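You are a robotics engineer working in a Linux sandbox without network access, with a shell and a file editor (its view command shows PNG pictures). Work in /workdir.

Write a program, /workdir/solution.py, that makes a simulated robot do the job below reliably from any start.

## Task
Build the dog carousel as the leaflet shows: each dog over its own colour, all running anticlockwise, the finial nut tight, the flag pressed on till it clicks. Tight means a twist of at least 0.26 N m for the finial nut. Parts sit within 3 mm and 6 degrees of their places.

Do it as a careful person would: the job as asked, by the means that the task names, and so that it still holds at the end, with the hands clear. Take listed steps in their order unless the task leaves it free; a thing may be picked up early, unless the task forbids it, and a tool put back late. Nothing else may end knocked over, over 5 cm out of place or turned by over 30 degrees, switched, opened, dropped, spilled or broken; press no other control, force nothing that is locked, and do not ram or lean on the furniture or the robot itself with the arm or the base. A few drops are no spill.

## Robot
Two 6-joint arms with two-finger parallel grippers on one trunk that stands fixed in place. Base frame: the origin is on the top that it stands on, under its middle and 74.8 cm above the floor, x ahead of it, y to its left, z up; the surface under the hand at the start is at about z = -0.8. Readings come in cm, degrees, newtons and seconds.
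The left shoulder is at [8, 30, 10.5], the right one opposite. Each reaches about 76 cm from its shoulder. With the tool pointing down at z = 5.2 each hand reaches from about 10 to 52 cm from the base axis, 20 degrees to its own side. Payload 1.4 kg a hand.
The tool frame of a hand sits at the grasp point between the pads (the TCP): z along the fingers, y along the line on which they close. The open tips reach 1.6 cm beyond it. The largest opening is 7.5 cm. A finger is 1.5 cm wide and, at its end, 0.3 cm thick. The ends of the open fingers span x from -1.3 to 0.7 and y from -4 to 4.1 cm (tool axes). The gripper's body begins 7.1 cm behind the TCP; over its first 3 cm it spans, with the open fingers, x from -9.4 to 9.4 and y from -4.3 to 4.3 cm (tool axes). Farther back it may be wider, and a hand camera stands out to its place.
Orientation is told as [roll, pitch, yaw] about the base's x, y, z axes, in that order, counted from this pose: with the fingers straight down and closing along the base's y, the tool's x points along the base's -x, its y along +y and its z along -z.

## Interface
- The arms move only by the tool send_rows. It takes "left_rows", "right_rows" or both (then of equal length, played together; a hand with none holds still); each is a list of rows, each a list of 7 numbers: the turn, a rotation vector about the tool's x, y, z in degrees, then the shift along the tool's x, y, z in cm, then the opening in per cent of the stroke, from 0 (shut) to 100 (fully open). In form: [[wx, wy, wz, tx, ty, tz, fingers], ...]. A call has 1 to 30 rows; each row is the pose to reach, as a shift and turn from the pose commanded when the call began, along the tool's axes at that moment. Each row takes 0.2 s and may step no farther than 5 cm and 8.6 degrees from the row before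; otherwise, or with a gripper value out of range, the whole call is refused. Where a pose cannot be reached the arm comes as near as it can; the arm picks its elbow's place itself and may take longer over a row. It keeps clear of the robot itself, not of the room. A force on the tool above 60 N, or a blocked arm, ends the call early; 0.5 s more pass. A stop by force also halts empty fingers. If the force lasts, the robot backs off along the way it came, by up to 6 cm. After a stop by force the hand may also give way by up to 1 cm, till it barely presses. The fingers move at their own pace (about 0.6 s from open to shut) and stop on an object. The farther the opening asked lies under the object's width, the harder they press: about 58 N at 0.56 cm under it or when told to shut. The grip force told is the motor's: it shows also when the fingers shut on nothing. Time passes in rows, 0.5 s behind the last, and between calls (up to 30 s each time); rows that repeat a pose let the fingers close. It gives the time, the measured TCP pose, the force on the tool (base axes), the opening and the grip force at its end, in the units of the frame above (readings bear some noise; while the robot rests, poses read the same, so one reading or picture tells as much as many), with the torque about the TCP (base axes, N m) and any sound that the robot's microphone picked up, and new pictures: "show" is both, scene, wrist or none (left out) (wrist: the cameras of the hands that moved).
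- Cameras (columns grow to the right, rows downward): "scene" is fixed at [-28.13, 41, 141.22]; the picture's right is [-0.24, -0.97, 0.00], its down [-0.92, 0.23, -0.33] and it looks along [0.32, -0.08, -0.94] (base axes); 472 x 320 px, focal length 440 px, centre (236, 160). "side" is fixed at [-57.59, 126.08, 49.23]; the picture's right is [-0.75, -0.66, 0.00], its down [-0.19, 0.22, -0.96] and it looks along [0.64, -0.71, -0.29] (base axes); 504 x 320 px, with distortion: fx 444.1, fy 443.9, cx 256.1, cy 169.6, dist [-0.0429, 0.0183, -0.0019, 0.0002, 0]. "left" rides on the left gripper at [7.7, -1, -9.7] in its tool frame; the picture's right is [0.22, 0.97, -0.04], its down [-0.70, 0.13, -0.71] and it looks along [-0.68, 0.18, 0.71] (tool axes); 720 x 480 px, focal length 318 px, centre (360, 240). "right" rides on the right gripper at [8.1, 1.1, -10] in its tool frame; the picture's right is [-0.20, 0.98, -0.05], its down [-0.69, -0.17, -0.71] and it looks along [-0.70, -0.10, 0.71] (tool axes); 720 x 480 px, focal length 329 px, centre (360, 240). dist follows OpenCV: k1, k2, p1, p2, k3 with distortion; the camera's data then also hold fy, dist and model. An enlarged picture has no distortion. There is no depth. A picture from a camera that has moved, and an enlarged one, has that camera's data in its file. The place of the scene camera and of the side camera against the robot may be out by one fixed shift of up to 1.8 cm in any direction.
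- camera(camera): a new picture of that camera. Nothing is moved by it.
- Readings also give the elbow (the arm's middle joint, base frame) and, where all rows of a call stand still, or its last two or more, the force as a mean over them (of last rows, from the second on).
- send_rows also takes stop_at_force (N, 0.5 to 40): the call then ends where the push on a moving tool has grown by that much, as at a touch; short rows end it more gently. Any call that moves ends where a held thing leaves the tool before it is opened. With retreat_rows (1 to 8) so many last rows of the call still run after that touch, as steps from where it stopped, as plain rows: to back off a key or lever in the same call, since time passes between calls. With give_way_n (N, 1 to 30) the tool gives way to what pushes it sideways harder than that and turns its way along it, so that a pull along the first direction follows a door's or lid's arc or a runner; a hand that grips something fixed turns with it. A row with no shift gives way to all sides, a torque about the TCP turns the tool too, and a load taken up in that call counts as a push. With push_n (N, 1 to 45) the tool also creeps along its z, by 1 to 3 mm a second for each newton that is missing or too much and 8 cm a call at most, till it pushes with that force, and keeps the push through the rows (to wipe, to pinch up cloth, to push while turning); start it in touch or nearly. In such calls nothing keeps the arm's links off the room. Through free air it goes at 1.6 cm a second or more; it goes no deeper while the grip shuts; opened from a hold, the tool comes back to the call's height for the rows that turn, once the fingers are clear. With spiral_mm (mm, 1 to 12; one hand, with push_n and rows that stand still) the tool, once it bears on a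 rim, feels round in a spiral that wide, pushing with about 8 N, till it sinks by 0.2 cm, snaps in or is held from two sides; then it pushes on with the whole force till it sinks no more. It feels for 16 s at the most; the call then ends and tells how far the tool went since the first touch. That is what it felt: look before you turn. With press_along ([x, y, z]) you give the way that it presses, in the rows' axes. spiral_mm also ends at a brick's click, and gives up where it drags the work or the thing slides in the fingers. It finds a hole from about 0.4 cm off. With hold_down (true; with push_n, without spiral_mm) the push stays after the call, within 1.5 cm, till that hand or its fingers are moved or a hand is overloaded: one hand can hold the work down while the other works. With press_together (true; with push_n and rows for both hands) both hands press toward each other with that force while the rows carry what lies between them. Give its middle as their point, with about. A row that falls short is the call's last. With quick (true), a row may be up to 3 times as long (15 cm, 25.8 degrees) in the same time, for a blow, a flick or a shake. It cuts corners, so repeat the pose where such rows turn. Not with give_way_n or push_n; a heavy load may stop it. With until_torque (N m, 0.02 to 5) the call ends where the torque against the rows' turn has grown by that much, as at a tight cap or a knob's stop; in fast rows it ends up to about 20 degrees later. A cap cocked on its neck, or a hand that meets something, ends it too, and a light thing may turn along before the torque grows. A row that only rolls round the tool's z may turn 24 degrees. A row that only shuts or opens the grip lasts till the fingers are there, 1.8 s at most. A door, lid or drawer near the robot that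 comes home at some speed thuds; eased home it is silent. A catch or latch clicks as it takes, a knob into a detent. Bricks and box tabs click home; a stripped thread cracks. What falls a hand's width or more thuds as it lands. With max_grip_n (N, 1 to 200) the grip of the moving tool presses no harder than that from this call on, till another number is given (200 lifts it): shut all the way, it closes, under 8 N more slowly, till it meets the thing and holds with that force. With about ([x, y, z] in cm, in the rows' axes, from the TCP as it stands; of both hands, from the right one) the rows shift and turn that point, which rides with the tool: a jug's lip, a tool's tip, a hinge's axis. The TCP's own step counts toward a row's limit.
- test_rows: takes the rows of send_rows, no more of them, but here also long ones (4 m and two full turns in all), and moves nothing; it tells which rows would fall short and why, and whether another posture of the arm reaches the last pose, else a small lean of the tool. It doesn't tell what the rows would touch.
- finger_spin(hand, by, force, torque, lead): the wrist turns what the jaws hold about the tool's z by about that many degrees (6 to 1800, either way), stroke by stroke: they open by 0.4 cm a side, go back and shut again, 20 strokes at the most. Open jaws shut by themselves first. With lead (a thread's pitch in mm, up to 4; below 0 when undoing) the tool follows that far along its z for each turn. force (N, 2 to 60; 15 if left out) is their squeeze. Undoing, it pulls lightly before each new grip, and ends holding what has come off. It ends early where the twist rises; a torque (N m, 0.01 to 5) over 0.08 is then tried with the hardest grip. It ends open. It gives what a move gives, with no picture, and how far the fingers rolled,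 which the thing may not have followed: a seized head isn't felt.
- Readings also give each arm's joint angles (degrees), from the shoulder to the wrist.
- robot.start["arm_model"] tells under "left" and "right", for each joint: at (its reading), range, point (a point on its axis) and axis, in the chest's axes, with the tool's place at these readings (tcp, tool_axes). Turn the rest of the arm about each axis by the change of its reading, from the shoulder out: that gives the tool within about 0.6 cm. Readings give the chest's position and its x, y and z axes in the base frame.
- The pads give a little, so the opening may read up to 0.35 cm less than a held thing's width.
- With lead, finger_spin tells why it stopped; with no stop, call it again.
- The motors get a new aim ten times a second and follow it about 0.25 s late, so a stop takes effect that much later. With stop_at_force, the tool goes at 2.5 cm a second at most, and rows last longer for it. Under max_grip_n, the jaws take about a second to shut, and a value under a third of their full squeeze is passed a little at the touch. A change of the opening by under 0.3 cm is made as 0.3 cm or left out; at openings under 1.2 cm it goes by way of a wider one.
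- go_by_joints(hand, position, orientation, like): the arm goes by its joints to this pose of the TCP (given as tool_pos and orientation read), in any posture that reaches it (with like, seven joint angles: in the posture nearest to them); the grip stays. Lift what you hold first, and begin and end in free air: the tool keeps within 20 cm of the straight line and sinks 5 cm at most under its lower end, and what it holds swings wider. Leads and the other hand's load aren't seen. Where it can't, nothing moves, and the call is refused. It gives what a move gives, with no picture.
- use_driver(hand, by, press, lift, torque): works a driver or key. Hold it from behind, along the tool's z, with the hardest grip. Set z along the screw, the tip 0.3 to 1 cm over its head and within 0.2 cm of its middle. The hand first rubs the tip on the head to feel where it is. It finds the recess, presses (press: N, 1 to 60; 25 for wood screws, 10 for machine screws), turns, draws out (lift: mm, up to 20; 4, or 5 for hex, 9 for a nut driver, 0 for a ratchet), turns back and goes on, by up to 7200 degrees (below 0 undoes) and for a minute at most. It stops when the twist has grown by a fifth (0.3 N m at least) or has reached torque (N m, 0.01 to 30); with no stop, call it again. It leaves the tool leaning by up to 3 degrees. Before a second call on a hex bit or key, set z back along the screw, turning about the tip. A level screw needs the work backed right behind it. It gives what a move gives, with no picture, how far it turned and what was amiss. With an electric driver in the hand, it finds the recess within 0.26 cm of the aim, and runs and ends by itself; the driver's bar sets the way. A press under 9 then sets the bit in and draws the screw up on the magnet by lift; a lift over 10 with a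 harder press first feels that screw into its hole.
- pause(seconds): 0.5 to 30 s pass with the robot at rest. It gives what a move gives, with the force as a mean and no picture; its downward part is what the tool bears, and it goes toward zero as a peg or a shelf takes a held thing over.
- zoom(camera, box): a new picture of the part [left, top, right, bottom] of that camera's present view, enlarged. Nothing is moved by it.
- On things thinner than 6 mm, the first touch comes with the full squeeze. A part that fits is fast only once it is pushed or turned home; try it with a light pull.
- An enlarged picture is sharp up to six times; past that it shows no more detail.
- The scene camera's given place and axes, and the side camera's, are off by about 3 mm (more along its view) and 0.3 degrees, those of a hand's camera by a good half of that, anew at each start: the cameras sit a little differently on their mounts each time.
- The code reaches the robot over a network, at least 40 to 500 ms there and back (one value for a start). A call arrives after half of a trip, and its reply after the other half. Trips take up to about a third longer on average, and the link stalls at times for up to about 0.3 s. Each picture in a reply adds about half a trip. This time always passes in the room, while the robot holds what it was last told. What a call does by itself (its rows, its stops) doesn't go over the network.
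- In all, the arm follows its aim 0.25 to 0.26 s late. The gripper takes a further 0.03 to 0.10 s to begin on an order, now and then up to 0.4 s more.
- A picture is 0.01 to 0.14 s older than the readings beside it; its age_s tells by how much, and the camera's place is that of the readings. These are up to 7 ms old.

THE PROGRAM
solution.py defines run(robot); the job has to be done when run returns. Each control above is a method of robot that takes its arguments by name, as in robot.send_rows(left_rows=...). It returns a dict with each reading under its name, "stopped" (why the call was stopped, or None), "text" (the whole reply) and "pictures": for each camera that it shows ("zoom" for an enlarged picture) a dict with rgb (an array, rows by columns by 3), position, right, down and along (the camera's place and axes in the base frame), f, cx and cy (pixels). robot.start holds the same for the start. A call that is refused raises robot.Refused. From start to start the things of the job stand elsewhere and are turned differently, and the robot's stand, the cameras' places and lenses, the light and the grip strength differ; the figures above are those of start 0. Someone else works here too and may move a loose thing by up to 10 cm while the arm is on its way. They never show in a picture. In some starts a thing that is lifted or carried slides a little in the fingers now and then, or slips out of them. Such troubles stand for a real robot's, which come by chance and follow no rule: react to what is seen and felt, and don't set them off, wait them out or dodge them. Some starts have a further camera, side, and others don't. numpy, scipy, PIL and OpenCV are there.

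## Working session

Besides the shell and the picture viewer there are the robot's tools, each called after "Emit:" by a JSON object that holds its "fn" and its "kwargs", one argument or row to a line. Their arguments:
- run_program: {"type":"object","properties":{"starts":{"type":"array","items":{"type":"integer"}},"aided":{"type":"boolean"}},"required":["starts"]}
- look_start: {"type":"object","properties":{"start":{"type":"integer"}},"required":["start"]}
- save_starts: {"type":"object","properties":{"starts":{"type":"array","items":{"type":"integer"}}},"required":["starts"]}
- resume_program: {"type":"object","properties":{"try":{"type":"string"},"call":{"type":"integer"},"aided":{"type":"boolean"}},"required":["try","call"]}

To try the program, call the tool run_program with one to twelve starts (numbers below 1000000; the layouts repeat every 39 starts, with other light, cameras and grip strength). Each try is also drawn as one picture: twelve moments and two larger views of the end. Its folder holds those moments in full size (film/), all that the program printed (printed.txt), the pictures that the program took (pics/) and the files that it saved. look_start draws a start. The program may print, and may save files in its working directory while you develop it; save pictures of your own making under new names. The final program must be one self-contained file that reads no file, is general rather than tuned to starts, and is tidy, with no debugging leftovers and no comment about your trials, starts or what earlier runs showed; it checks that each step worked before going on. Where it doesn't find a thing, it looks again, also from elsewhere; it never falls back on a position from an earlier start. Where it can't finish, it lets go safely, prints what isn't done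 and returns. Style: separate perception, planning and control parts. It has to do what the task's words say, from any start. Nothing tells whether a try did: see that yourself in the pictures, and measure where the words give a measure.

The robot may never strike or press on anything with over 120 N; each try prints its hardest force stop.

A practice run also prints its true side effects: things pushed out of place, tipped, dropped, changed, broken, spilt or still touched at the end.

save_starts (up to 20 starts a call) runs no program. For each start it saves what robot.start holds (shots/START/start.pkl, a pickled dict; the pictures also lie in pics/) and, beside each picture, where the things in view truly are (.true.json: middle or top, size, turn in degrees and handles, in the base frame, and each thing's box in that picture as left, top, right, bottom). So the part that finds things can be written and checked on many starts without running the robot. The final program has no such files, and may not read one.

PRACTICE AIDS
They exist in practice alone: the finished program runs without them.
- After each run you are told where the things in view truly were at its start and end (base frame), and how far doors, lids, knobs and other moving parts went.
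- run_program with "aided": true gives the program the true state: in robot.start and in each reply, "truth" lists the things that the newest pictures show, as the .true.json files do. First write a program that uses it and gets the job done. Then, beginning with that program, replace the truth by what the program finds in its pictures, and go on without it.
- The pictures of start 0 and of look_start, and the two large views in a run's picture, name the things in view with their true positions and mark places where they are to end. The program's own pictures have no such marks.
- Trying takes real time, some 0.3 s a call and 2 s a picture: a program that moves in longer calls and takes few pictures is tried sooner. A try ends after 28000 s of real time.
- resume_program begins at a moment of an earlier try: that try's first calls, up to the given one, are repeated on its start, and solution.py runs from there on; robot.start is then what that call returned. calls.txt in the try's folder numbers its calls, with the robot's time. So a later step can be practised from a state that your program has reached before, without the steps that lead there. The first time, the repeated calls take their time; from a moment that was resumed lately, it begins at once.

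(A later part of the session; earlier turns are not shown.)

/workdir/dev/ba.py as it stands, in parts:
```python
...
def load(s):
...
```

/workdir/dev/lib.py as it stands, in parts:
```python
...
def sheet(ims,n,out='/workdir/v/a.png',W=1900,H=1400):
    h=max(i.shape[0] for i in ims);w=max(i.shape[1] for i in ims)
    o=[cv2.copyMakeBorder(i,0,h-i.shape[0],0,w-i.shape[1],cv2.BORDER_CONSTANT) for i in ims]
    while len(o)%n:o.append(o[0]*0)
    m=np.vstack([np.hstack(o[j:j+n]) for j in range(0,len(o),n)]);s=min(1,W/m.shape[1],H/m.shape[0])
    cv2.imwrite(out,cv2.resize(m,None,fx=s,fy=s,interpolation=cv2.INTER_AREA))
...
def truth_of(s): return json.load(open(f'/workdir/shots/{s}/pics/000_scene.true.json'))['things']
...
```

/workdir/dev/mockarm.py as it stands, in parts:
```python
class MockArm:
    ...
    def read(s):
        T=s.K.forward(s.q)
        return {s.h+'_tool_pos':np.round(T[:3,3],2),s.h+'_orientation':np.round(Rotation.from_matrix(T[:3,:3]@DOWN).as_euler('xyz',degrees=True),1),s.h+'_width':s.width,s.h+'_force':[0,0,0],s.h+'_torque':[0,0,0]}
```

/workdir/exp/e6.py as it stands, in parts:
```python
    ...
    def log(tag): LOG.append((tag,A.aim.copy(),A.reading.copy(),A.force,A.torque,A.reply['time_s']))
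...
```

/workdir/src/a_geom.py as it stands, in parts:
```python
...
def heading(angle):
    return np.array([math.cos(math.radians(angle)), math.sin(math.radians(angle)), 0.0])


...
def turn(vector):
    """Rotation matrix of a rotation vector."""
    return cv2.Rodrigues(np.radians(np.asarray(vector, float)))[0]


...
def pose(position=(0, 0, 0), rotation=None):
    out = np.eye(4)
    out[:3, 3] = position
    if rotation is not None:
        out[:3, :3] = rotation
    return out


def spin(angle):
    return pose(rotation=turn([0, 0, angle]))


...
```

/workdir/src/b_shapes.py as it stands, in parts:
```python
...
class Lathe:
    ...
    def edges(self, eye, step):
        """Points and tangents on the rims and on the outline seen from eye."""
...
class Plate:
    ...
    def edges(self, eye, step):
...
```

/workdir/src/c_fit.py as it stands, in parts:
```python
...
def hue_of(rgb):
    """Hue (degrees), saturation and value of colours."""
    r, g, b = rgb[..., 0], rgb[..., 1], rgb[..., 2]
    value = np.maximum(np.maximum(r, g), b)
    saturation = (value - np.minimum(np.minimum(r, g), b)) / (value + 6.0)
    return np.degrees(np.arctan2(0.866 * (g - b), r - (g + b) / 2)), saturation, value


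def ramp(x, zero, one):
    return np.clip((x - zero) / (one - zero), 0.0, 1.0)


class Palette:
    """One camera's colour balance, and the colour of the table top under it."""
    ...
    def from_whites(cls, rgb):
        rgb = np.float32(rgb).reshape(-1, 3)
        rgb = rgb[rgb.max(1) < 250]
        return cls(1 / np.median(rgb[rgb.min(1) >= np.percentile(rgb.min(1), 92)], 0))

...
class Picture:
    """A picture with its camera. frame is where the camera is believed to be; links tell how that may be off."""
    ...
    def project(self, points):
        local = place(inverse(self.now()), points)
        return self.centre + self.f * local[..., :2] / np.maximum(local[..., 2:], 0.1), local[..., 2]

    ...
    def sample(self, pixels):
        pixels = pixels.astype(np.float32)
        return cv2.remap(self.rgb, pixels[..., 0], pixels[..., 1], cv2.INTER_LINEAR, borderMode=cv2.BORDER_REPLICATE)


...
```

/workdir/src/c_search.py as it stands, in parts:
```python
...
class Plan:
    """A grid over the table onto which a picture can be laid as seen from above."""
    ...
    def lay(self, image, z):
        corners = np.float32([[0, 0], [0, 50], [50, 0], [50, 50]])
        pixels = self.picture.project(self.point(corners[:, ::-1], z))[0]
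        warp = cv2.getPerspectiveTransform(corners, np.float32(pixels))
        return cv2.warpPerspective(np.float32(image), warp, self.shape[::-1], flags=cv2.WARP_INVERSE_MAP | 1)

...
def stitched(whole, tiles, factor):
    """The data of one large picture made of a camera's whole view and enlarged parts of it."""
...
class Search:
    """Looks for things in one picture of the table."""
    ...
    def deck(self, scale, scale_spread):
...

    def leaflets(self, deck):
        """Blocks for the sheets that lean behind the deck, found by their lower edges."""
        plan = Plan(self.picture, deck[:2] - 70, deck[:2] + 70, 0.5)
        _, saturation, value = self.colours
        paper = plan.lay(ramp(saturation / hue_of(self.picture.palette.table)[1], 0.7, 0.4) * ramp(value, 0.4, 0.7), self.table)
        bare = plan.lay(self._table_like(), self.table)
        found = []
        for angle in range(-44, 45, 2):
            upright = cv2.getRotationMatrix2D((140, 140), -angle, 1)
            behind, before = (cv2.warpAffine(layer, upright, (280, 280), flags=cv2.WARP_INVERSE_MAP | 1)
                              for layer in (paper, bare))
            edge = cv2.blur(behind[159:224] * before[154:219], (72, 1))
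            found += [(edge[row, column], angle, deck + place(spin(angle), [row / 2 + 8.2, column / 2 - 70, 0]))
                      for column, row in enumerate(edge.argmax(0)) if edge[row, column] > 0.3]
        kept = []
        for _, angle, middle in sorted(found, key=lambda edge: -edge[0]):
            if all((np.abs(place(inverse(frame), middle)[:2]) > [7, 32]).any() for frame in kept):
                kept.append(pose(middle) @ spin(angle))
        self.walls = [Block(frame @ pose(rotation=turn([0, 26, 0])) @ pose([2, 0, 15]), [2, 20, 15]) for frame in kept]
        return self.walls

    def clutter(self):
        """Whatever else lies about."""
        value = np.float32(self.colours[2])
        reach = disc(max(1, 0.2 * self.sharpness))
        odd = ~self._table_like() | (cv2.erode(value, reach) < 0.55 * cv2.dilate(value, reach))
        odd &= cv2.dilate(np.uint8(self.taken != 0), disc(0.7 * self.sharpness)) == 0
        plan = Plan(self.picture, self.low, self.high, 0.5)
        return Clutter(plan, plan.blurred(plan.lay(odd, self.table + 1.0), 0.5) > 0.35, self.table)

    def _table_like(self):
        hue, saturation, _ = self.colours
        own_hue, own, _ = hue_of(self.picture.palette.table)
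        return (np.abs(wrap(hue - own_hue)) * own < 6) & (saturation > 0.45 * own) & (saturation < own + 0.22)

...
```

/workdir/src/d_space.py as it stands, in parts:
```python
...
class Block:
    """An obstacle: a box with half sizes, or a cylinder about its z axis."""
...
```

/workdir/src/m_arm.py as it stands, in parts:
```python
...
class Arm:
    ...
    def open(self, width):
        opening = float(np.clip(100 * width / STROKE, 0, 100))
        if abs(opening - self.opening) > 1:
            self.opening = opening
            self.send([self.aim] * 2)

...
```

```bash
cd /workdir && cat src/f_plan.py src/m_arm.py dev/mockarm.py dev/u2.py
```

```text
# ======================================================================================
# Planning: how to take a part and where to bring it
# ======================================================================================

PAD = np.array([-0.2, 0.0, 1.1])
FINGER_TIPS = np.array([[0.45, 0, FINGER_END], [-0.75, 0, FINGER_END]])
PINCHES = {  # axis of the part along which the fingers close, the point between them, width, cost
    "foot": [(1, (0, 0, 0.5), 2 * FOOT_RADIUS, 0)],
    "column": [(1, (0, 0, z), 2 * COLUMN_RADIUS, cost) for z, cost in ((5.5, 0), (7.8, 0.5))],
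    "pole": [(1, (0, 0, z), 2 * POLE_RADIUS, cost) for z, cost in ((8.2, 0), (10.2, 0.4))],
    "ceiling": [(1, (0, 0, CEILING_TOP + 0.85), 2 * KNOB_RADIUS, 0)],
    "roof": [(1, (0, 0, HUB_BOTTOM + 0.7), 2 * HUB_RADIUS, 0)],
    "nut": [(1, (0, 0, 0.8), 2 * NUT_RADIUS, 0)],
    "flag": [(1, (0, 0, 0.85), 2 * CAP_RADIUS, 0)],
    "deck": [(1, (0, 0, z), 2 * MAST_RADIUS, cost) for z, cost in ((14.5, 0), (16.5, 0.3))],
    **dict.fromkeys(DOGS, [(1, (0, 0, 1.3), 2 * DOG_HALF, 0), (1, (0.9, 0, 1.3), 2 * DOG_HALF, 0.5),
                           (1, (-0.9, 0, 1.3), 2 * DOG_HALF, 0.5), (0, (-0.08, 0, 1.1), 3.4, 2.0),
                           (0, (0.17, 0, 2.2), 4.88, 2.5)]),
}
OPEN_BY, LOOSEN_BY = 1.7, 0.9
APPROACH, LIFT, HOVER = 4.0, 3.5, 1.8


@dataclass
class Grip:
    """A way to hold a part (its pose in the tool), with the tool poses that take it so."""
    hold: np.ndarray
    width: float
    cost: float
    tools: np.ndarray


@dataclass
class Move:
    """An arm takes a part with grip at tool and lets it go at a height of drop over target."""
    arm: object
    grip: Grip
    tool: np.ndarray
    cost: float
    target: np.ndarray = None
    drop: float = 0.0
    final: bool = True


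def likenesses(kind, frame):
    """The poses that stand for the same place of a part."""
    if kind in DOGS:
        return [frame]
    if abs(frame[2, 2]) > 0.95:
        return [frame @ spin(angle) for angle in range(0, 360, 15)]
    return [frame @ spin(bearing(frame[2, :2]))]


def grips(kind, frame, scale):
    floor = place(frame, outline_points(kind) * scale)[:, 2].min()
    frames = np.array(likenesses(kind, frame))
    for axis, point, width, cost in PINCHES[kind]:
        closing, point = frames[0][:3, axis], place(frames[0], np.array(point) * scale)
        if abs(closing[2]) > 0.35:
            continue
        for y, lean in itertools.product([closing, -closing][:1 + (len(frames) == 1)], np.arange(-32, 50, 6)):
            x = unit(np.cross(UP, y))
            tool = pose(point, turn(-lean * y) @ np.stack([x, y, np.cross(x, y)], 1)) @ pose(-PAD)
            tool = shifted(tool, UP * max(max(floor + 0.12, point[2] - 0.6) - place(tool, FINGER_TIPS)[:, 2].min(), 0))
            hold = inverse(tool) @ frames[0]
            dislike = (0.03 * abs(lean - 4) if kind == "pole" else 0.012 * abs(lean - 12)) + 0.06 * max(lean - 30, 0)
            yield Grip(hold, width * scale, cost + dislike, frames @ inverse(hold))


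def backed(tool, distance):
    """Tool poses drawn back, mostly along their own axis."""
    return shifted(tool @ pose([0, 0, -0.7 * distance]), 0.35 * distance * UP)


def strain(kinematics, tools):
    """How awkward tool poses are for an arm; infinite where it cannot take them."""
    joints, margin = kinematics.solve(tools)
    tilt = np.abs(joints[:, 4] - 90)
    cost = (0.1 * np.maximum(8 - margin, 0) + 0.03 * np.maximum(tilt - 25, 0) + 0.004 * np.abs(joints[:, 5])
            + 0.04 * np.maximum(50 - joints[:, 2], 0) + 0.04 * np.maximum(joints[:, 2] - 135, 0))
    return np.where((margin > 2.5) & (tilt < 62) & (joints[:, 2] > 28), cost, np.inf)


def cramp(clearance, least=0.25):
    return np.where(clearance > least, 2.0 * np.maximum(1.3 - clearance, 0) ** 2, np.inf)


class Planner:
    def __init__(self, world, arms):
        self.world, self.arms = world, arms

    def stands(self):
        """The robot's own fixed parts."""
        bases = [arm.kinematics.base * [1, 1, 0] + self.world.table * UP for arm in self.arms]
        middle = pose(np.mean(bases, 0) - [6, 0, 0])
        return ([Block.post(middle, 6.5, 0, 4), Block.post(middle, 4.0, 0, 100)]
                + [block for base in bases for block in (Block(pose(base), [4.5, 11, 2.0]), Block.post(pose(base), 5.5, 0, 11))])

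    def space(self, arm, width, without=None, load=None, more=(), below=0.0):
        blocks = self.stands() + self.world.blocks(without) + list(more)
        return Space(arm.body, blocks, self.world.table - below, min(width, STROKE), load)

    def takings(self, part, frame, arms=None):
        """For each arm and grip the best way to take the part from a pose, the cheapest first."""
        world, moves = self.world, []
        own = blocks_of(part.kind, frame, world.scale)
        for grip, arm in itertools.product(grips(part.kind, frame, world.scale), arms or self.arms):
            stages = [grip.tools, backed(grip.tools, APPROACH), shifted(grip.tools, LIFT * UP)]
            cost = np.max([strain(arm.kinematics, tools) for tools in stages], 0)
            able = np.flatnonzero(np.isfinite(cost))
            wide = min(grip.width + OPEN_BY, STROKE)
            able = able[Space(arm.body, own, world.table, wide).tool_clearance(grip.tools[able], 0.1) > 0.03]
            if not len(able) or Space(arm.body, own, -np.inf, grip.width).tool_clearance(grip.tools[able[0]], 0.1) < -0.2:
                continue
            space = self.space(arm, wide, part, below=1.0)
            room = np.min([space.tool_clearance(tools[able], 1.3) for tools in stages + [backed(grip.tools, 2)]], 0)
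            mess = Space(arm.body, world.clutter, -np.inf, wide).tool_clearance(grip.tools[able], 1.0)
            cost = cost[able] + cramp(room) + 1.5 * (1 - mess) + grip.cost
            if np.isfinite(cost.min()):
                moves.append(Move(arm, grip, grip.tools[able[cost.argmin()]], float(cost.min())))
        return sorted(moves, key=lambda move: move.cost)

    def seating(self, part, move, seat):
        """The move completed by the best way down to the seat, or None."""
        arm, stroke = move.arm, self.world.stroke(part.kind)
        heights = np.linspace(stroke + HOVER, 0, int((stroke + HOVER) / 0.7) + 2)
        targets = np.array(likenesses(part.kind, seat))
        tools = targets @ inverse(move.grip.hold)
        cost = np.maximum(*(strain(arm.kinematics, shifted(tools, h * UP)) for h in (max(heights[0], 4.0), stroke / 2)))
        best, space = None, self.space(arm, move.grip.width + LOOSEN_BY, part)
        for k in np.argsort(cost)[:8]:
            if cost[k] + move.cost >= (best.cost if best else np.inf):
                break
            room = np.minimum.accumulate(space.tool_clearance([shifted(tools[k], h * UP) for h in heights], 1.3))
            total = move.cost + cost[k] + cramp(room, 0.3) + (0.35 if part.kind in DOGS else 0.12) * heights
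            total[heights > max(stroke - 2.5, 0)] = np.inf
            if total.min() < (best.cost if best else np.inf):
                best = Move(arm, move.grip, move.tool, float(total.min()), targets[k], float(heights[total.argmin()]))
        return best

    def direct(self, part, takings, seat):
        best = None
        for taking in takings:
            if best and taking.cost > best.cost - 0.1 * best.drop:
                break
            move = self.seating(part, taking, seat)
            if move and (best is None or move.cost < best.cost):
                best = move
        return best

    def laying(self, part, move, frame):
        """The move completed by setting the part down on the table, or None."""
        targets = likenesses(part.kind, frame)
        if part.kind in DOGS and abs(move.grip.hold[1, 0]) > 0.7:
            targets = [shifted(frame @ pose(rotation=turn([tilt, 0, 0])), 0.025 * abs(tilt) * UP) for tilt in (0, -8, 8, -15, 15)]
        tools = np.array(targets) @ inverse(move.grip.hold)
        space = self.space(move.arm, move.grip.width + LOOSEN_BY, part, more=self.world.clutter, below=0.3)
        stages = [tools, shifted(tools, (LIFT + 1) * UP)]
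        cost = np.max([strain(move.arm.kinematics, t) + cramp(space.tool_clearance(t, 1.3)) for t in stages], 0)
        cost += 2 * (np.array(targets)[:, 2, 3] - frame[2, 3])
        if np.isfinite(cost.min()):
            return Move(move.arm, move.grip, move.tool, move.cost + cost.min(), targets[cost.argmin()], final=False)
        return None

    def free_spots(self, part, count):
        """Separate places for the part among the kit's other parts, the handiest first."""
        world = self.world
        low, high = world.area.min(0), world.area.max(0)
        spots = np.array([[x, y, world.table + 0.7] for x in np.arange(low[0], high[0], 1.5)
                          for y in np.arange(low[1], high[1], 1.5)
                          if cv2.pointPolygonTest(world.area, (float(x), float(y)), False) > 0])
        room = np.min([block.distance(spots) for block in self.stands() + world.blocks(part) + world.clutter], 0)
        room -= np.linalg.norm(outline_points(part.kind)[:, :2], axis=1).max() * world.scale
        main = min(self.arms, key=lambda arm: norm(world.deck.where()[:3, 3] - arm.kinematics.base))
        reach = np.linalg.norm(spots - main.kinematics.base, axis=1)
        cost = (0.05 * np.linalg.norm(spots - part.where()[:3, 3], axis=1) + 0.2 * np.maximum(np.abs(reach - 32) - 7, 0)
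                - 0.5 * np.minimum(room, 4.5) + np.where(room > 0.8, 0, np.inf))
        while count and np.isfinite(cost.min()):
            spot, count = spots[cost.argmin()], count - 1
            cost[np.linalg.norm(spots - spot, axis=1) < 5] = np.inf
            yield pose([*spot[:2], world.table])

    def relay(self, part, takings, seat):
        """A move that sets the part down so that it can be taken to its seat, or at least stands it up."""
        best, least, tried = None, np.inf, 0
        yaws = [bearing(seat[:3, 0]) + a for a in (0, 60, -60, 120, -120, 180)] if part.kind in DOGS else [0]
        for spot in self.free_spots(part, 10):
            for frame in (spot @ spin(yaw) for yaw in yaws):
                move = next(filter(None, (self.laying(part, taking, frame) for taking in takings)), None)
                if move:
                    onward = self.direct(part, self.takings(part, frame), seat)
                    cost = move.cost + (onward.cost if onward else 50)
                    best, least = (move, cost) if cost < least else (best, least)
                    tried += 4 if onward else 1
                    if tried >= 12:
                        return best
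        return best

    def move(self, part, seat):
        takings = self.takings(part, part.where())
        return self.direct(part, takings, seat) or self.relay(part, takings, seat)


# ======================================================================================
# Control: one arm
# ======================================================================================

class Trouble(Exception):
    """A step did not work out; it may be tried afresh."""


class Arm:
    """Moves one soft arm. Each joint trails its aim by its play, which is made up for here."""

    PLAY = np.array([0.27, 0.53, 0.5, 0.5, 0.45, 0.36])

    def __init__(self, robot, name):
        self.robot, self.name = robot, name
        self.nominal, self.kinematics = (Kinematics(robot.start["arm_model"][name]) for _ in range(2))
        self._read(robot.start)
        self._forget_aim()
        self.opening, self.grip_force = 100.0, 25.0
        self.lens = inverse(self.reading) @ Picture.told(robot.start["pictures"][name])
        self.body = Body(self.kinematics, self.lens[:3, 3])

    def where(self):
        """The tool's true pose, as far as the arm is calibrated."""
        return self.kinematics.forward(self.joints)

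    def spheres(self):
        centres, radii = self.body.spheres(self.joints, self.width)
        return np.column_stack([centres[0], radii])

    def follow(self, waypoints, pace=3.5, touching=False, **options):
        """Moves through joint waypoints, by at most pace (cm) a row. Tells why it was stopped, if so."""
        aims, begin = [], self.joints
        at = self.goal if touching else self.joints
        for joints in self._paced([at, *waypoints], pace):
            step = np.where(np.abs(joints - at) > 0.05, joints - at, 0.0)
            self.lag = self.lag + np.where(step, 0.7, 0.3) * (np.sign(step) * self.PLAY - self.lag)
            self.wander = self.wander * math.exp(-np.abs(step).max() / 2)
            at = at + step
            aims.append(at + self.lag + self.sag + self.wander)
        self.goal = at
        stopped = self.send(self.nominal.chain(aims)[0], **options)
        if not stopped and not touching:
            trail, went = aims[-1] - self.joints - self.sag, self.joints - begin
            self.lag = np.where(went * np.sign(self.lag) > 0.12, np.sign(self.lag) * self.PLAY,
                                np.clip(trail - self.wander, -self.PLAY, self.PLAY))
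            self.sag, self.wander = self.sag + 0.2 * (trail - self.lag), 0.8 * (trail - self.lag)
            self.goal = self.joints
        return stopped

    def line(self, tool, pace=1.0, touching=False, **options):
        """Moves the tool straight to a pose."""
        start = self.kinematics.forward(self.goal)
        distance, angle = gap(start, tool)
        count = int(max(distance, angle / 3)) + 1
        joints, margin = self.kinematics.solve([blend(start, tool, (k + 1) / count) for k in range(count)])
        if margin.min() < -0.9:
            raise Trouble(f"the {self.name} arm is at the end of its reach")
        return self.follow(joints, pace, touching, **options)

    def settle(self, tool, tolerance=0.06, point=(0, 0, 0), pace=1.0, tries=6):
        """Moves straight to a pose and corrects until a point that rides on the tool is there."""
        for _ in range(tries):
            if self.line(tool, pace):
                raise Trouble(f"the {self.name} arm was stopped")
            if norm(place(self.where(), point) - place(tool, point)) < tolerance:
                break

    def open(self, width):
        opening = float(np.clip(100 * width / STROKE, 0, 100))
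        if abs(opening - self.opening) > 1:
            self.opening = opening
            self.send([self.aim] * 2)

    def shut(self, force):
        self.opening, self.grip_force = 0.0, force
        self.send([self.aim] * 4, max_grip_n=force)

    def send(self, aims, **options):
        """Sends commanded poses as rows. Tells why the arm fell short of them, or None."""
        steps = [self.aim]
        for aim in aims:
            distance, angle = gap(steps[-1], aim)
            count, last = int(max(distance / 4.9, angle / 8.4)) + 1, steps[-1]
            steps += [blend(last, aim, (k + 1) / count) for k in range(count)]
        for first in range(1, len(steps), 30):
            moves = inverse(self.aim) @ np.array(steps[first:first + 30])
            rows = [[*turn_vector(m[:3, :3]).tolist(), *m[:3, 3].tolist(), self.opening] for m in moves]
            reply = self.robot.send_rows(**{self.name + "_rows": rows}, **options)
            self.aim = steps[first + len(rows) - 1]
            self._read(reply)
            if reply["stopped"] or "out of reach" in reply["text"]:
                self._forget_aim()
                return reply["stopped"] or "out of reach"
        return None

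    def _paced(self, waypoints, pace):
        """One set of joint angles for each row, slower towards both ends."""
        dense = np.vstack([np.linspace(a, b, int(np.abs(b - a).max() / 2) + 2) for a, b in zip(waypoints, waypoints[1:])])
        tools = self.nominal.chain(dense)[0]
        shift, swing = (np.sqrt((np.diff(part, axis=0) ** 2).sum((1, 2))) for part in (tools[:, :3, 3:], tools[:, :3, :3]))
        run = np.concatenate([[0], np.cumsum(np.maximum(shift, 20 * swing) + 1e-9)])
        marks = [0.0]
        while marks[-1] < run[-1]:
            marks.append(marks[-1] + min(pace, 0.8 + marks[-1], 0.4 + 0.45 * (run[-1] - marks[-1])))
        return np.stack([np.interp(marks[1:], run, column) for column in dense.T], 1)

    def _read(self, reply):
        rotation = Rotation.from_euler("xyz", reply[self.name + "_orientation"], degrees=True).as_matrix()
        self.reading = pose(reply[self.name + "_tool_pos"], rotation @ POINTING_DOWN)
        self.joints = self.nominal.joints(self.reading)
        self.width, self.reply = float(reply[self.name + "_width"]), reply
        self.force, self.torque = (np.array(reply[self.name + key], float) for key in ("_force", "_torque"))

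    def _forget_aim(self):
        self.aim, self.goal = self.reading, self.joints
        self.lag, self.sag, self.wander = np.zeros((3, 6))
class MockArm:
    def __init__(s,start,h,rng):
        s.K=Kinematics(start['arm_model'][h]);s.aim=reading(start,h);s.q=s.K.joints(s.aim);s.n=np.zeros(6);s.rng=rng;s.h=h
        s.d=np.array([.28,.55,.53,.53,.48,.38])*rng.uniform(.8,1.2,6);s.width=7.5
    def rows(s,rows,each=None):
        a0=s.aim;text=''
        assert 1<=len(rows)<=30
        for r in rows:
            T=a0@pose(r[3:6],turn(r[:3]));d,a=gap(s.aim,T);assert d<=5 and a<=8.6 and 0<=r[6]<=100
            rho=np.exp(-max(d,a/3)/.7);s.n=rho*s.n+np.sqrt(1-rho**2)*s.rng.normal(size=6)*[.15,.15,.15,.07,.07,.07]
            c,m=s.K.solve(T@pose(s.n[3:],turn(s.n[:3])));s.aim=T
            if s.K.solve(T)[1][0]<-.3: text='out of reach';s.aim=s.K.forward(np.clip(c[0],*s.K.limits.T));print('   OUT OF REACH',s.h,c[0])
            c=np.clip(c[0],*s.K.limits.T);s.q=np.clip(s.q,c-s.d,c+s.d)
            if each:each(s,r[6])
        return text
    def read(s):
        T=s.K.forward(s.q)
        return {s.h+'_tool_pos':np.round(T[:3,3],2),s.h+'_orientation':np.round(Rotation.from_matrix(T[:3,:3]@DOWN).as_euler('xyz',degrees=True),1),s.h+'_width':s.width,s.h+'_force':[0,0,0],s.h+'_torque':[0,0,0]}
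exec(open('dev/lib.py').read())
def twist(A,B): return np.r_[turn_vector(A[:3,:3]@B[:3,:3].T),A[:3,3]-B[:3,3]]
def jac(f,x):
    T=f(x);return T,np.stack([twist(f(x+1e-3*e),T)/1e-3 for e in np.eye(len(x))],1)
for s in map(int,sys.argv[1:]):
    L=pickle.load(open(f'runs/013_start{s}/log.pkl','rb'));tr=truth_of(s);figs=truth_figs(tr)
    sc=[e['r']['pictures']['scene'] for e in L if e['tag']=='scene'][0];spal=Palette.from_whites(sc['rgb'])
    g=figs[0].frame[:3,3]+np.array([r*heading(a) for r in range(9,24,2) for a in range(90,271,6)])
    def tablecol(p):
        u,d=p.project(g);c=p.sample(u[p.shows(u)&(d>3)][None])[0] if (p.shows(u)&(d>3)).any() else np.zeros((0,3));return c[c.max(1)>.55*p.level]
    spal.table=np.median(tablecol(Picture(sc,spal)),0);ims=[];out={}
    for h in('left','right'):
        if h=='right' and s in(1,3): continue
        K=Kinematics(MODEL[h]);V=[]
        for e in L:
            if e.get('hand')==h and 'cmd' in e: T=reading(e['r'],h);cmd=e['cmd']
            if e.get('hand')==h and e['tag'] in('look','near'): V.append((T,cmd,e['r']['pictures'][h],e['tag']))
        c=np.vstack([tablecol(Picture(v[2],Palette())) for v in V]);pal=Palette(spal.table/np.median(c/c.sum(1,keepdims=True),0),spal.table)
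        x=np.zeros(12);P=np.diag([1.5,1.5,1.5,4,4,5,.8,.8,.8,.3,.3,.3])**2
        for ps in(0,1):
          o=[]
          order=sorted(V[:44],key=lambda v:-len(Edges(Picture(v[2],pal),figs[:1]).owner))[:8] if ps==0 else V
          for T,cmd,d,tag in order:
            q=K.joints(T);W,J=jac(lambda x:shifted(K.forward(q+x[:6])@pose(x[9:]),x[6:9]),x)
            N=np.diag([.5]*3+[.3]*3)**2;root=np.linalg.cholesky(J@P@J.T+N);lk=Link(W[:3,3],root)
            H=hand_spheres([8,0,-10])[:-16];H[:,1]+=H[:,4]*3.75;H=np.c_[place(W,H[:,:3]),H[:,3]+.25]
            p=Picture(d,pal,W@inverse(T)@Picture.told(d),[lk])
            for f in figs:f.fitted=f.kind!='pole'
            Fit([p],figs).explore(rounds=3 if ps else 5,count=500 if ps else 1500).refine((10,6,4))
            W2=lk.motion()@W;lk2=Link(W2[:3,3],[3,3,3,1.5,1.5,1.5]);H[:,:3]=place(lk.motion(),H[:,:3])
            p=Picture(d,pal,p.now(),[lk2],H);F=Fit([p],figs).refine((4,3,2.5))
            fo,ex=sum(f.found for f in figs),sum(f.expected for f in figs);M=lk2.motion()@W2
            I=F.information/np.outer(lk2.spread.diagonal(),lk2.spread.diagonal())
            if fo>80 and fo>.55*ex:
                R=np.linalg.inv(I+1e-3*np.eye(6))+N;G=P@J.T@np.linalg.inv(J@P@J.T+R);x=x+G@twist(M,W);P=P-G@J@P
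                o.append((q,K.joints(cmd),M,I,tag))
            if ps and len(ims)<12 and h=='left' and (fo<=.55*ex or len(o)%7==0):ims.append(draw(p,figs,text=f'{fo}/{ex}'))
        print(s,h,pal.gain,len(o),len(V),x);out[h]=(o,inverse(T)@Picture.told(d))
    pickle.dump(out,open(f'dev/cal{s}.pkl','wb'));sheet(ims,4,f'v/c{s}.png')
```

View /workdir/start0/pics/000_scene.png

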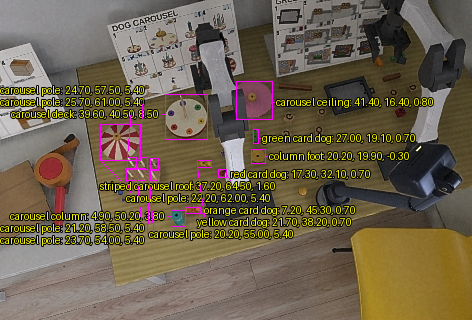

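```bash
cd /workdir && export OMP_NUM_THREADS=1 && cat > dev/u14.py <<'E'
exec(open('dev/u3.py').read().split("if __name__")[0])
ims=[]
for a in sys.argv[1:]:
    run,s=map(int,a.split(':'))
    L=pickle.load(open(f'runs/0{run}_start{s}/log.pkl','rb'));tr=truth_of(s)
    sc=[e['r']['pictures']['scene'] for e in L if e['tag']=='scene'][0];pal=Palette.from_whites(sc['rgb'])
    p=Picture(stitched(sc,[e['r']['pictures']['zoom'] for e in L if e['tag']=='tile'],3),pal);z=tr[0]['foot_top_z'][0]
    c=np.array([*tr[0]['centre'][:2],z]);g=c+np.array([r*heading(a) for r in range(9,24,2) for a in range(90,271,6)]);col=p.sample(p.project(g)[0][None])[0]
    pal.table=np.median(col[hue_of(col)[1]>.15],0)
    S=Search(p,z,c[:2]-[55,55],c[:2]+[30,55])
    plan = Plan(p, c[:2] - 70, c[:2] + 70, 0.5)
    _, saturation, value = S.colours
    paper = plan.lay(ramp(saturation / hue_of(pal.table)[1], 0.7, 0.4) * ramp(value, 0.4, 0.7), z)
    bare = plan.lay(S._table_like(), z)
    im=np.hstack([plan.lay(p.rgb,z)[::-1,::-1,::-1],np.dstack([paper*255,bare*255,0*bare])[::-1,::-1]])
    ims.append(np.uint8(np.clip(im,0,255)))
sheet(ims,3)
E
python3 dev/u14.py 13:1 13:3 13:6 13:9 13:11 13:31 12:44 12:119 12:25 12:0 12:4 12:70
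```

```text
(no output)
```

View /workdir/v/a.png

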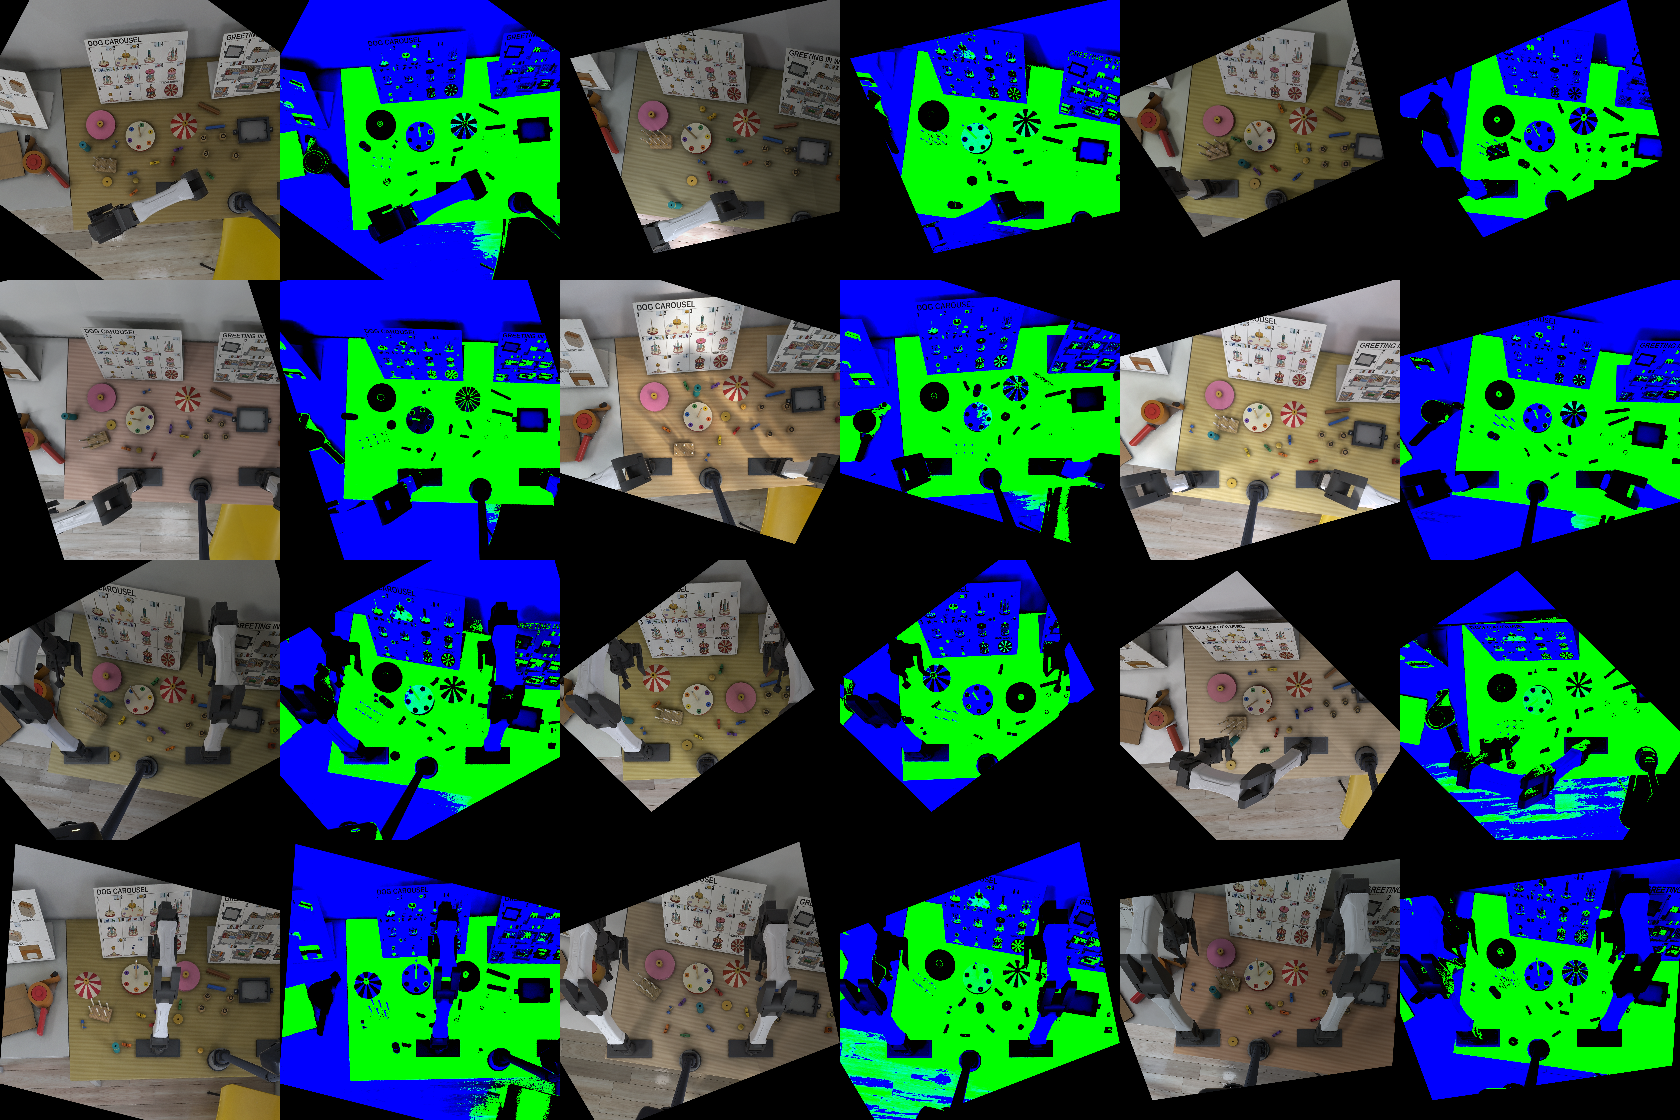

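```bash
cd /workdir && export OMP_NUM_THREADS=1 && python3 - <<'E'
s=open('src/c_search.py').read()
a=s.index('    def leaflets(');b=s.index('    def clutter(')
s=s[:a]+'''    def leaflets(self, deck):
        """Blocks for the sheet that leans behind the deck and for those beside it, found by their lower edges."""
        plan = Plan(self.picture, deck[:2] - 80, deck[:2] + 80, 0.5)
        _, saturation, value = self.colours
        pale = ramp(saturation / hue_of(self.picture.palette.table)[1], 0.7, 0.4) * ramp(value, 0.4, 0.7)
        layers = plan.lay(np.dstack([pale, self._table_like()]), self.table)
        found = []
        for angle in range(-40, 41, 2):
            square = cv2.warpAffine(layers, cv2.getRotationMatrix2D((160, 160), angle, 1), (320, 320),
                                    flags=cv2.WARP_INVERSE_MAP | cv2.INTER_LINEAR)
            edge = cv2.blur(square[179:222, :, 0] * square[174:217, :, 1], (72, 1), borderType=cv2.BORDER_CONSTANT)
            found += [(edge[row, column], angle, row / 2 + 8.2, column / 2 - 80)
                      for column, row in enumerate(edge.argmax(0))]
        own = max(edge for edge in found if abs(edge[3]) < 14)
        beside = [max((edge for edge in found if side * (edge[3] - own[3]) > 38 and abs(edge[1] - own[1]) <= 8))
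                  for side in (-1, 1)]
        frames = [pose(deck) @ spin(angle) @ pose([far, aside, 0], turn([0, 26, 0]))
                  for _, angle, far, aside in [own] + [edge for edge in beside if edge[0] > 0.25]]
        self.walls = [Block(frame @ pose([2, 0, 15]), [2, 20, 15]) for frame in frames]
        return self.walls

'''+s[b:]
open('src/c_search.py','w').write(s)
E
python3 dev/u3.py v/a.png 13:1 13:3 13:6 13:9 13:11 13:31 12:44 12:119 12:25 12:0 12:4 12:70
```

```text
1 s 0.960/0.948 0.87 t2.0 cei0.8/1.8 roo1.0/1.8 col0.7/1.4 rac0.8/0.0 foo1.0/1.8 red0.9/1.8 ora1.0/1.9 yel0.9/1.7 gre0.9/1.6 blu0.9/1.7 pur0.8/1.5 nut0.9/1.5 fla0.7/1.3 7.2s
3 s 0.984/0.974 0.95 t2.1 cei0.9/1.7 roo1.0/1.9 col0.6/1.3 rac1.0/0.0 foo0.9/1.9 red0.9/1.6 ora1.0/1.7 yel1.0/1.8 gre0.9/1.7 blu1.0/1.8 pur0.9/1.7 nut0.9/1.8 fla0.8/1.5 6.8s
6 s 1.007/1.000 0.93 t2.5 cei0.9/1.8 roo1.0/1.8 col0.7/1.4 rac0.9/0.0 foo0.8/1.6 red1.0/1.6 ora1.0/1.7 yel0.9/1.5 gre0.9/1.7 blu1.0/1.8 pur0.9/1.7 nut0.8/1.6 fla0.8/1.6 7.8s
9 s 0.933/0.927 0.87 t2.0 cei0.9/1.8 roo0.9/1.8 col0.6/1.3 rac0.9/0.0 foo0.8/1.7 red0.9/1.8 ora0.9/1.8 yel1.0/1.7 gre0.8/1.5 blu0.9/1.6 pur0.9/1.6 nut1.0/1.8 fla0.6/1.1 7.0s
11 s 0.942/0.933 0.90 t2.4 cei0.9/1.8 roo1.0/1.9 col0.6/1.3 rac1.0/0.0 foo0.9/1.8 red0.9/1.7 ora0.9/1.8 yel0.9/1.8 gre0.8/1.6 blu0.9/1.7[0.2,179] pur0.8/1.5 nut0.9/1.6 fla0.7/1.3 7.7s
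31 s 0.945/0.933 0.89 t2.0 cei0.9/1.8 roo1.0/1.9 col0.6/1.4 rac0.2/0.0 foo0.9/1.7 red1.0/1.8 ora1.0/1.8 yel0.8/1.6 gre0.9/1.6 blu0.8/1.6 pur0.9/1.6 nut0.9/1.6 fla0.7/1.3 7.2s
44 s 0.961/0.953 0.93 t1.8 cei0.9/1.9 roo1.0/1.8 col0.6/1.4 rac0.8/0.0 foo0.8/1.8 red1.0/1.7 ora0.9/1.7 yel0.9/1.8 gre0.8/1.6 blu0.9/1.8 pur0.9/1.8 nut0.8/1.6 fla0.6/1.2 6.2s
119 s 0.998/0.988 0.90 t2.0 cei0.9/1.7 roo0.9/1.8 COLUMN? rac0.7/0.0 foo0.8/1.7 red1.0/1.8 ora1.0/1.8 yel1.0/1.8 gre0.9/1.8 blu1.0/1.8 pur1.0/1.7 nut0.9/1.6 fla0.8/1.5 6.5s
25 s 0.947/0.945 0.94 t1.9 cei0.9/1.7 roo0.9/1.7 COLUMN? rac0.9/0.0 foo0.9/1.7 red1.0/1.8 ora0.9/1.8 yel0.9/1.9 gre0.9/1.6 blu0.9/1.7 pur0.8/1.5 nut0.9/1.8 fla0.7/1.3 6.9s
0 s 0.967/0.959 0.94 t1.8 cei0.7/1.4 roo1.0/1.8 col0.8/1.5 rac0.1/0.0 foo0.8/1.6 RED? ora0.9/1.8 yel1.0/1.7 gre0.8/1.6[0.3,178] blu0.5/1.1[27.1,90] PURPLE? nut0.9/1.6 fla0.7/1.4 6.9s
4 s 0.977/0.971 0.94 t2.2 cei0.9/1.9 roo0.9/1.6 col0.7/1.4 rac0.7/0.0 foo0.8/1.8 red1.0/1.9 ora0.9/1.8 yel0.9/1.8 gre0.9/1.7 blu0.9/1.7 pur0.9/1.7 nut0.7/1.6 fla0.8/1.4 6.6s
70 s 0.945/0.933 0.97 t2.4 cei0.9/1.7 roo1.0/1.9 col0.6/1.4 rac0.2/0.0 foo0.8/1.8 red0.9/1.8 ora0.9/1.8 yel1.0/1.8 gre0.9/1.7 blu1.0/1.8 pur0.9/1.7 nut0.9/1.8 fla0.7/1.4 6.5s
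```

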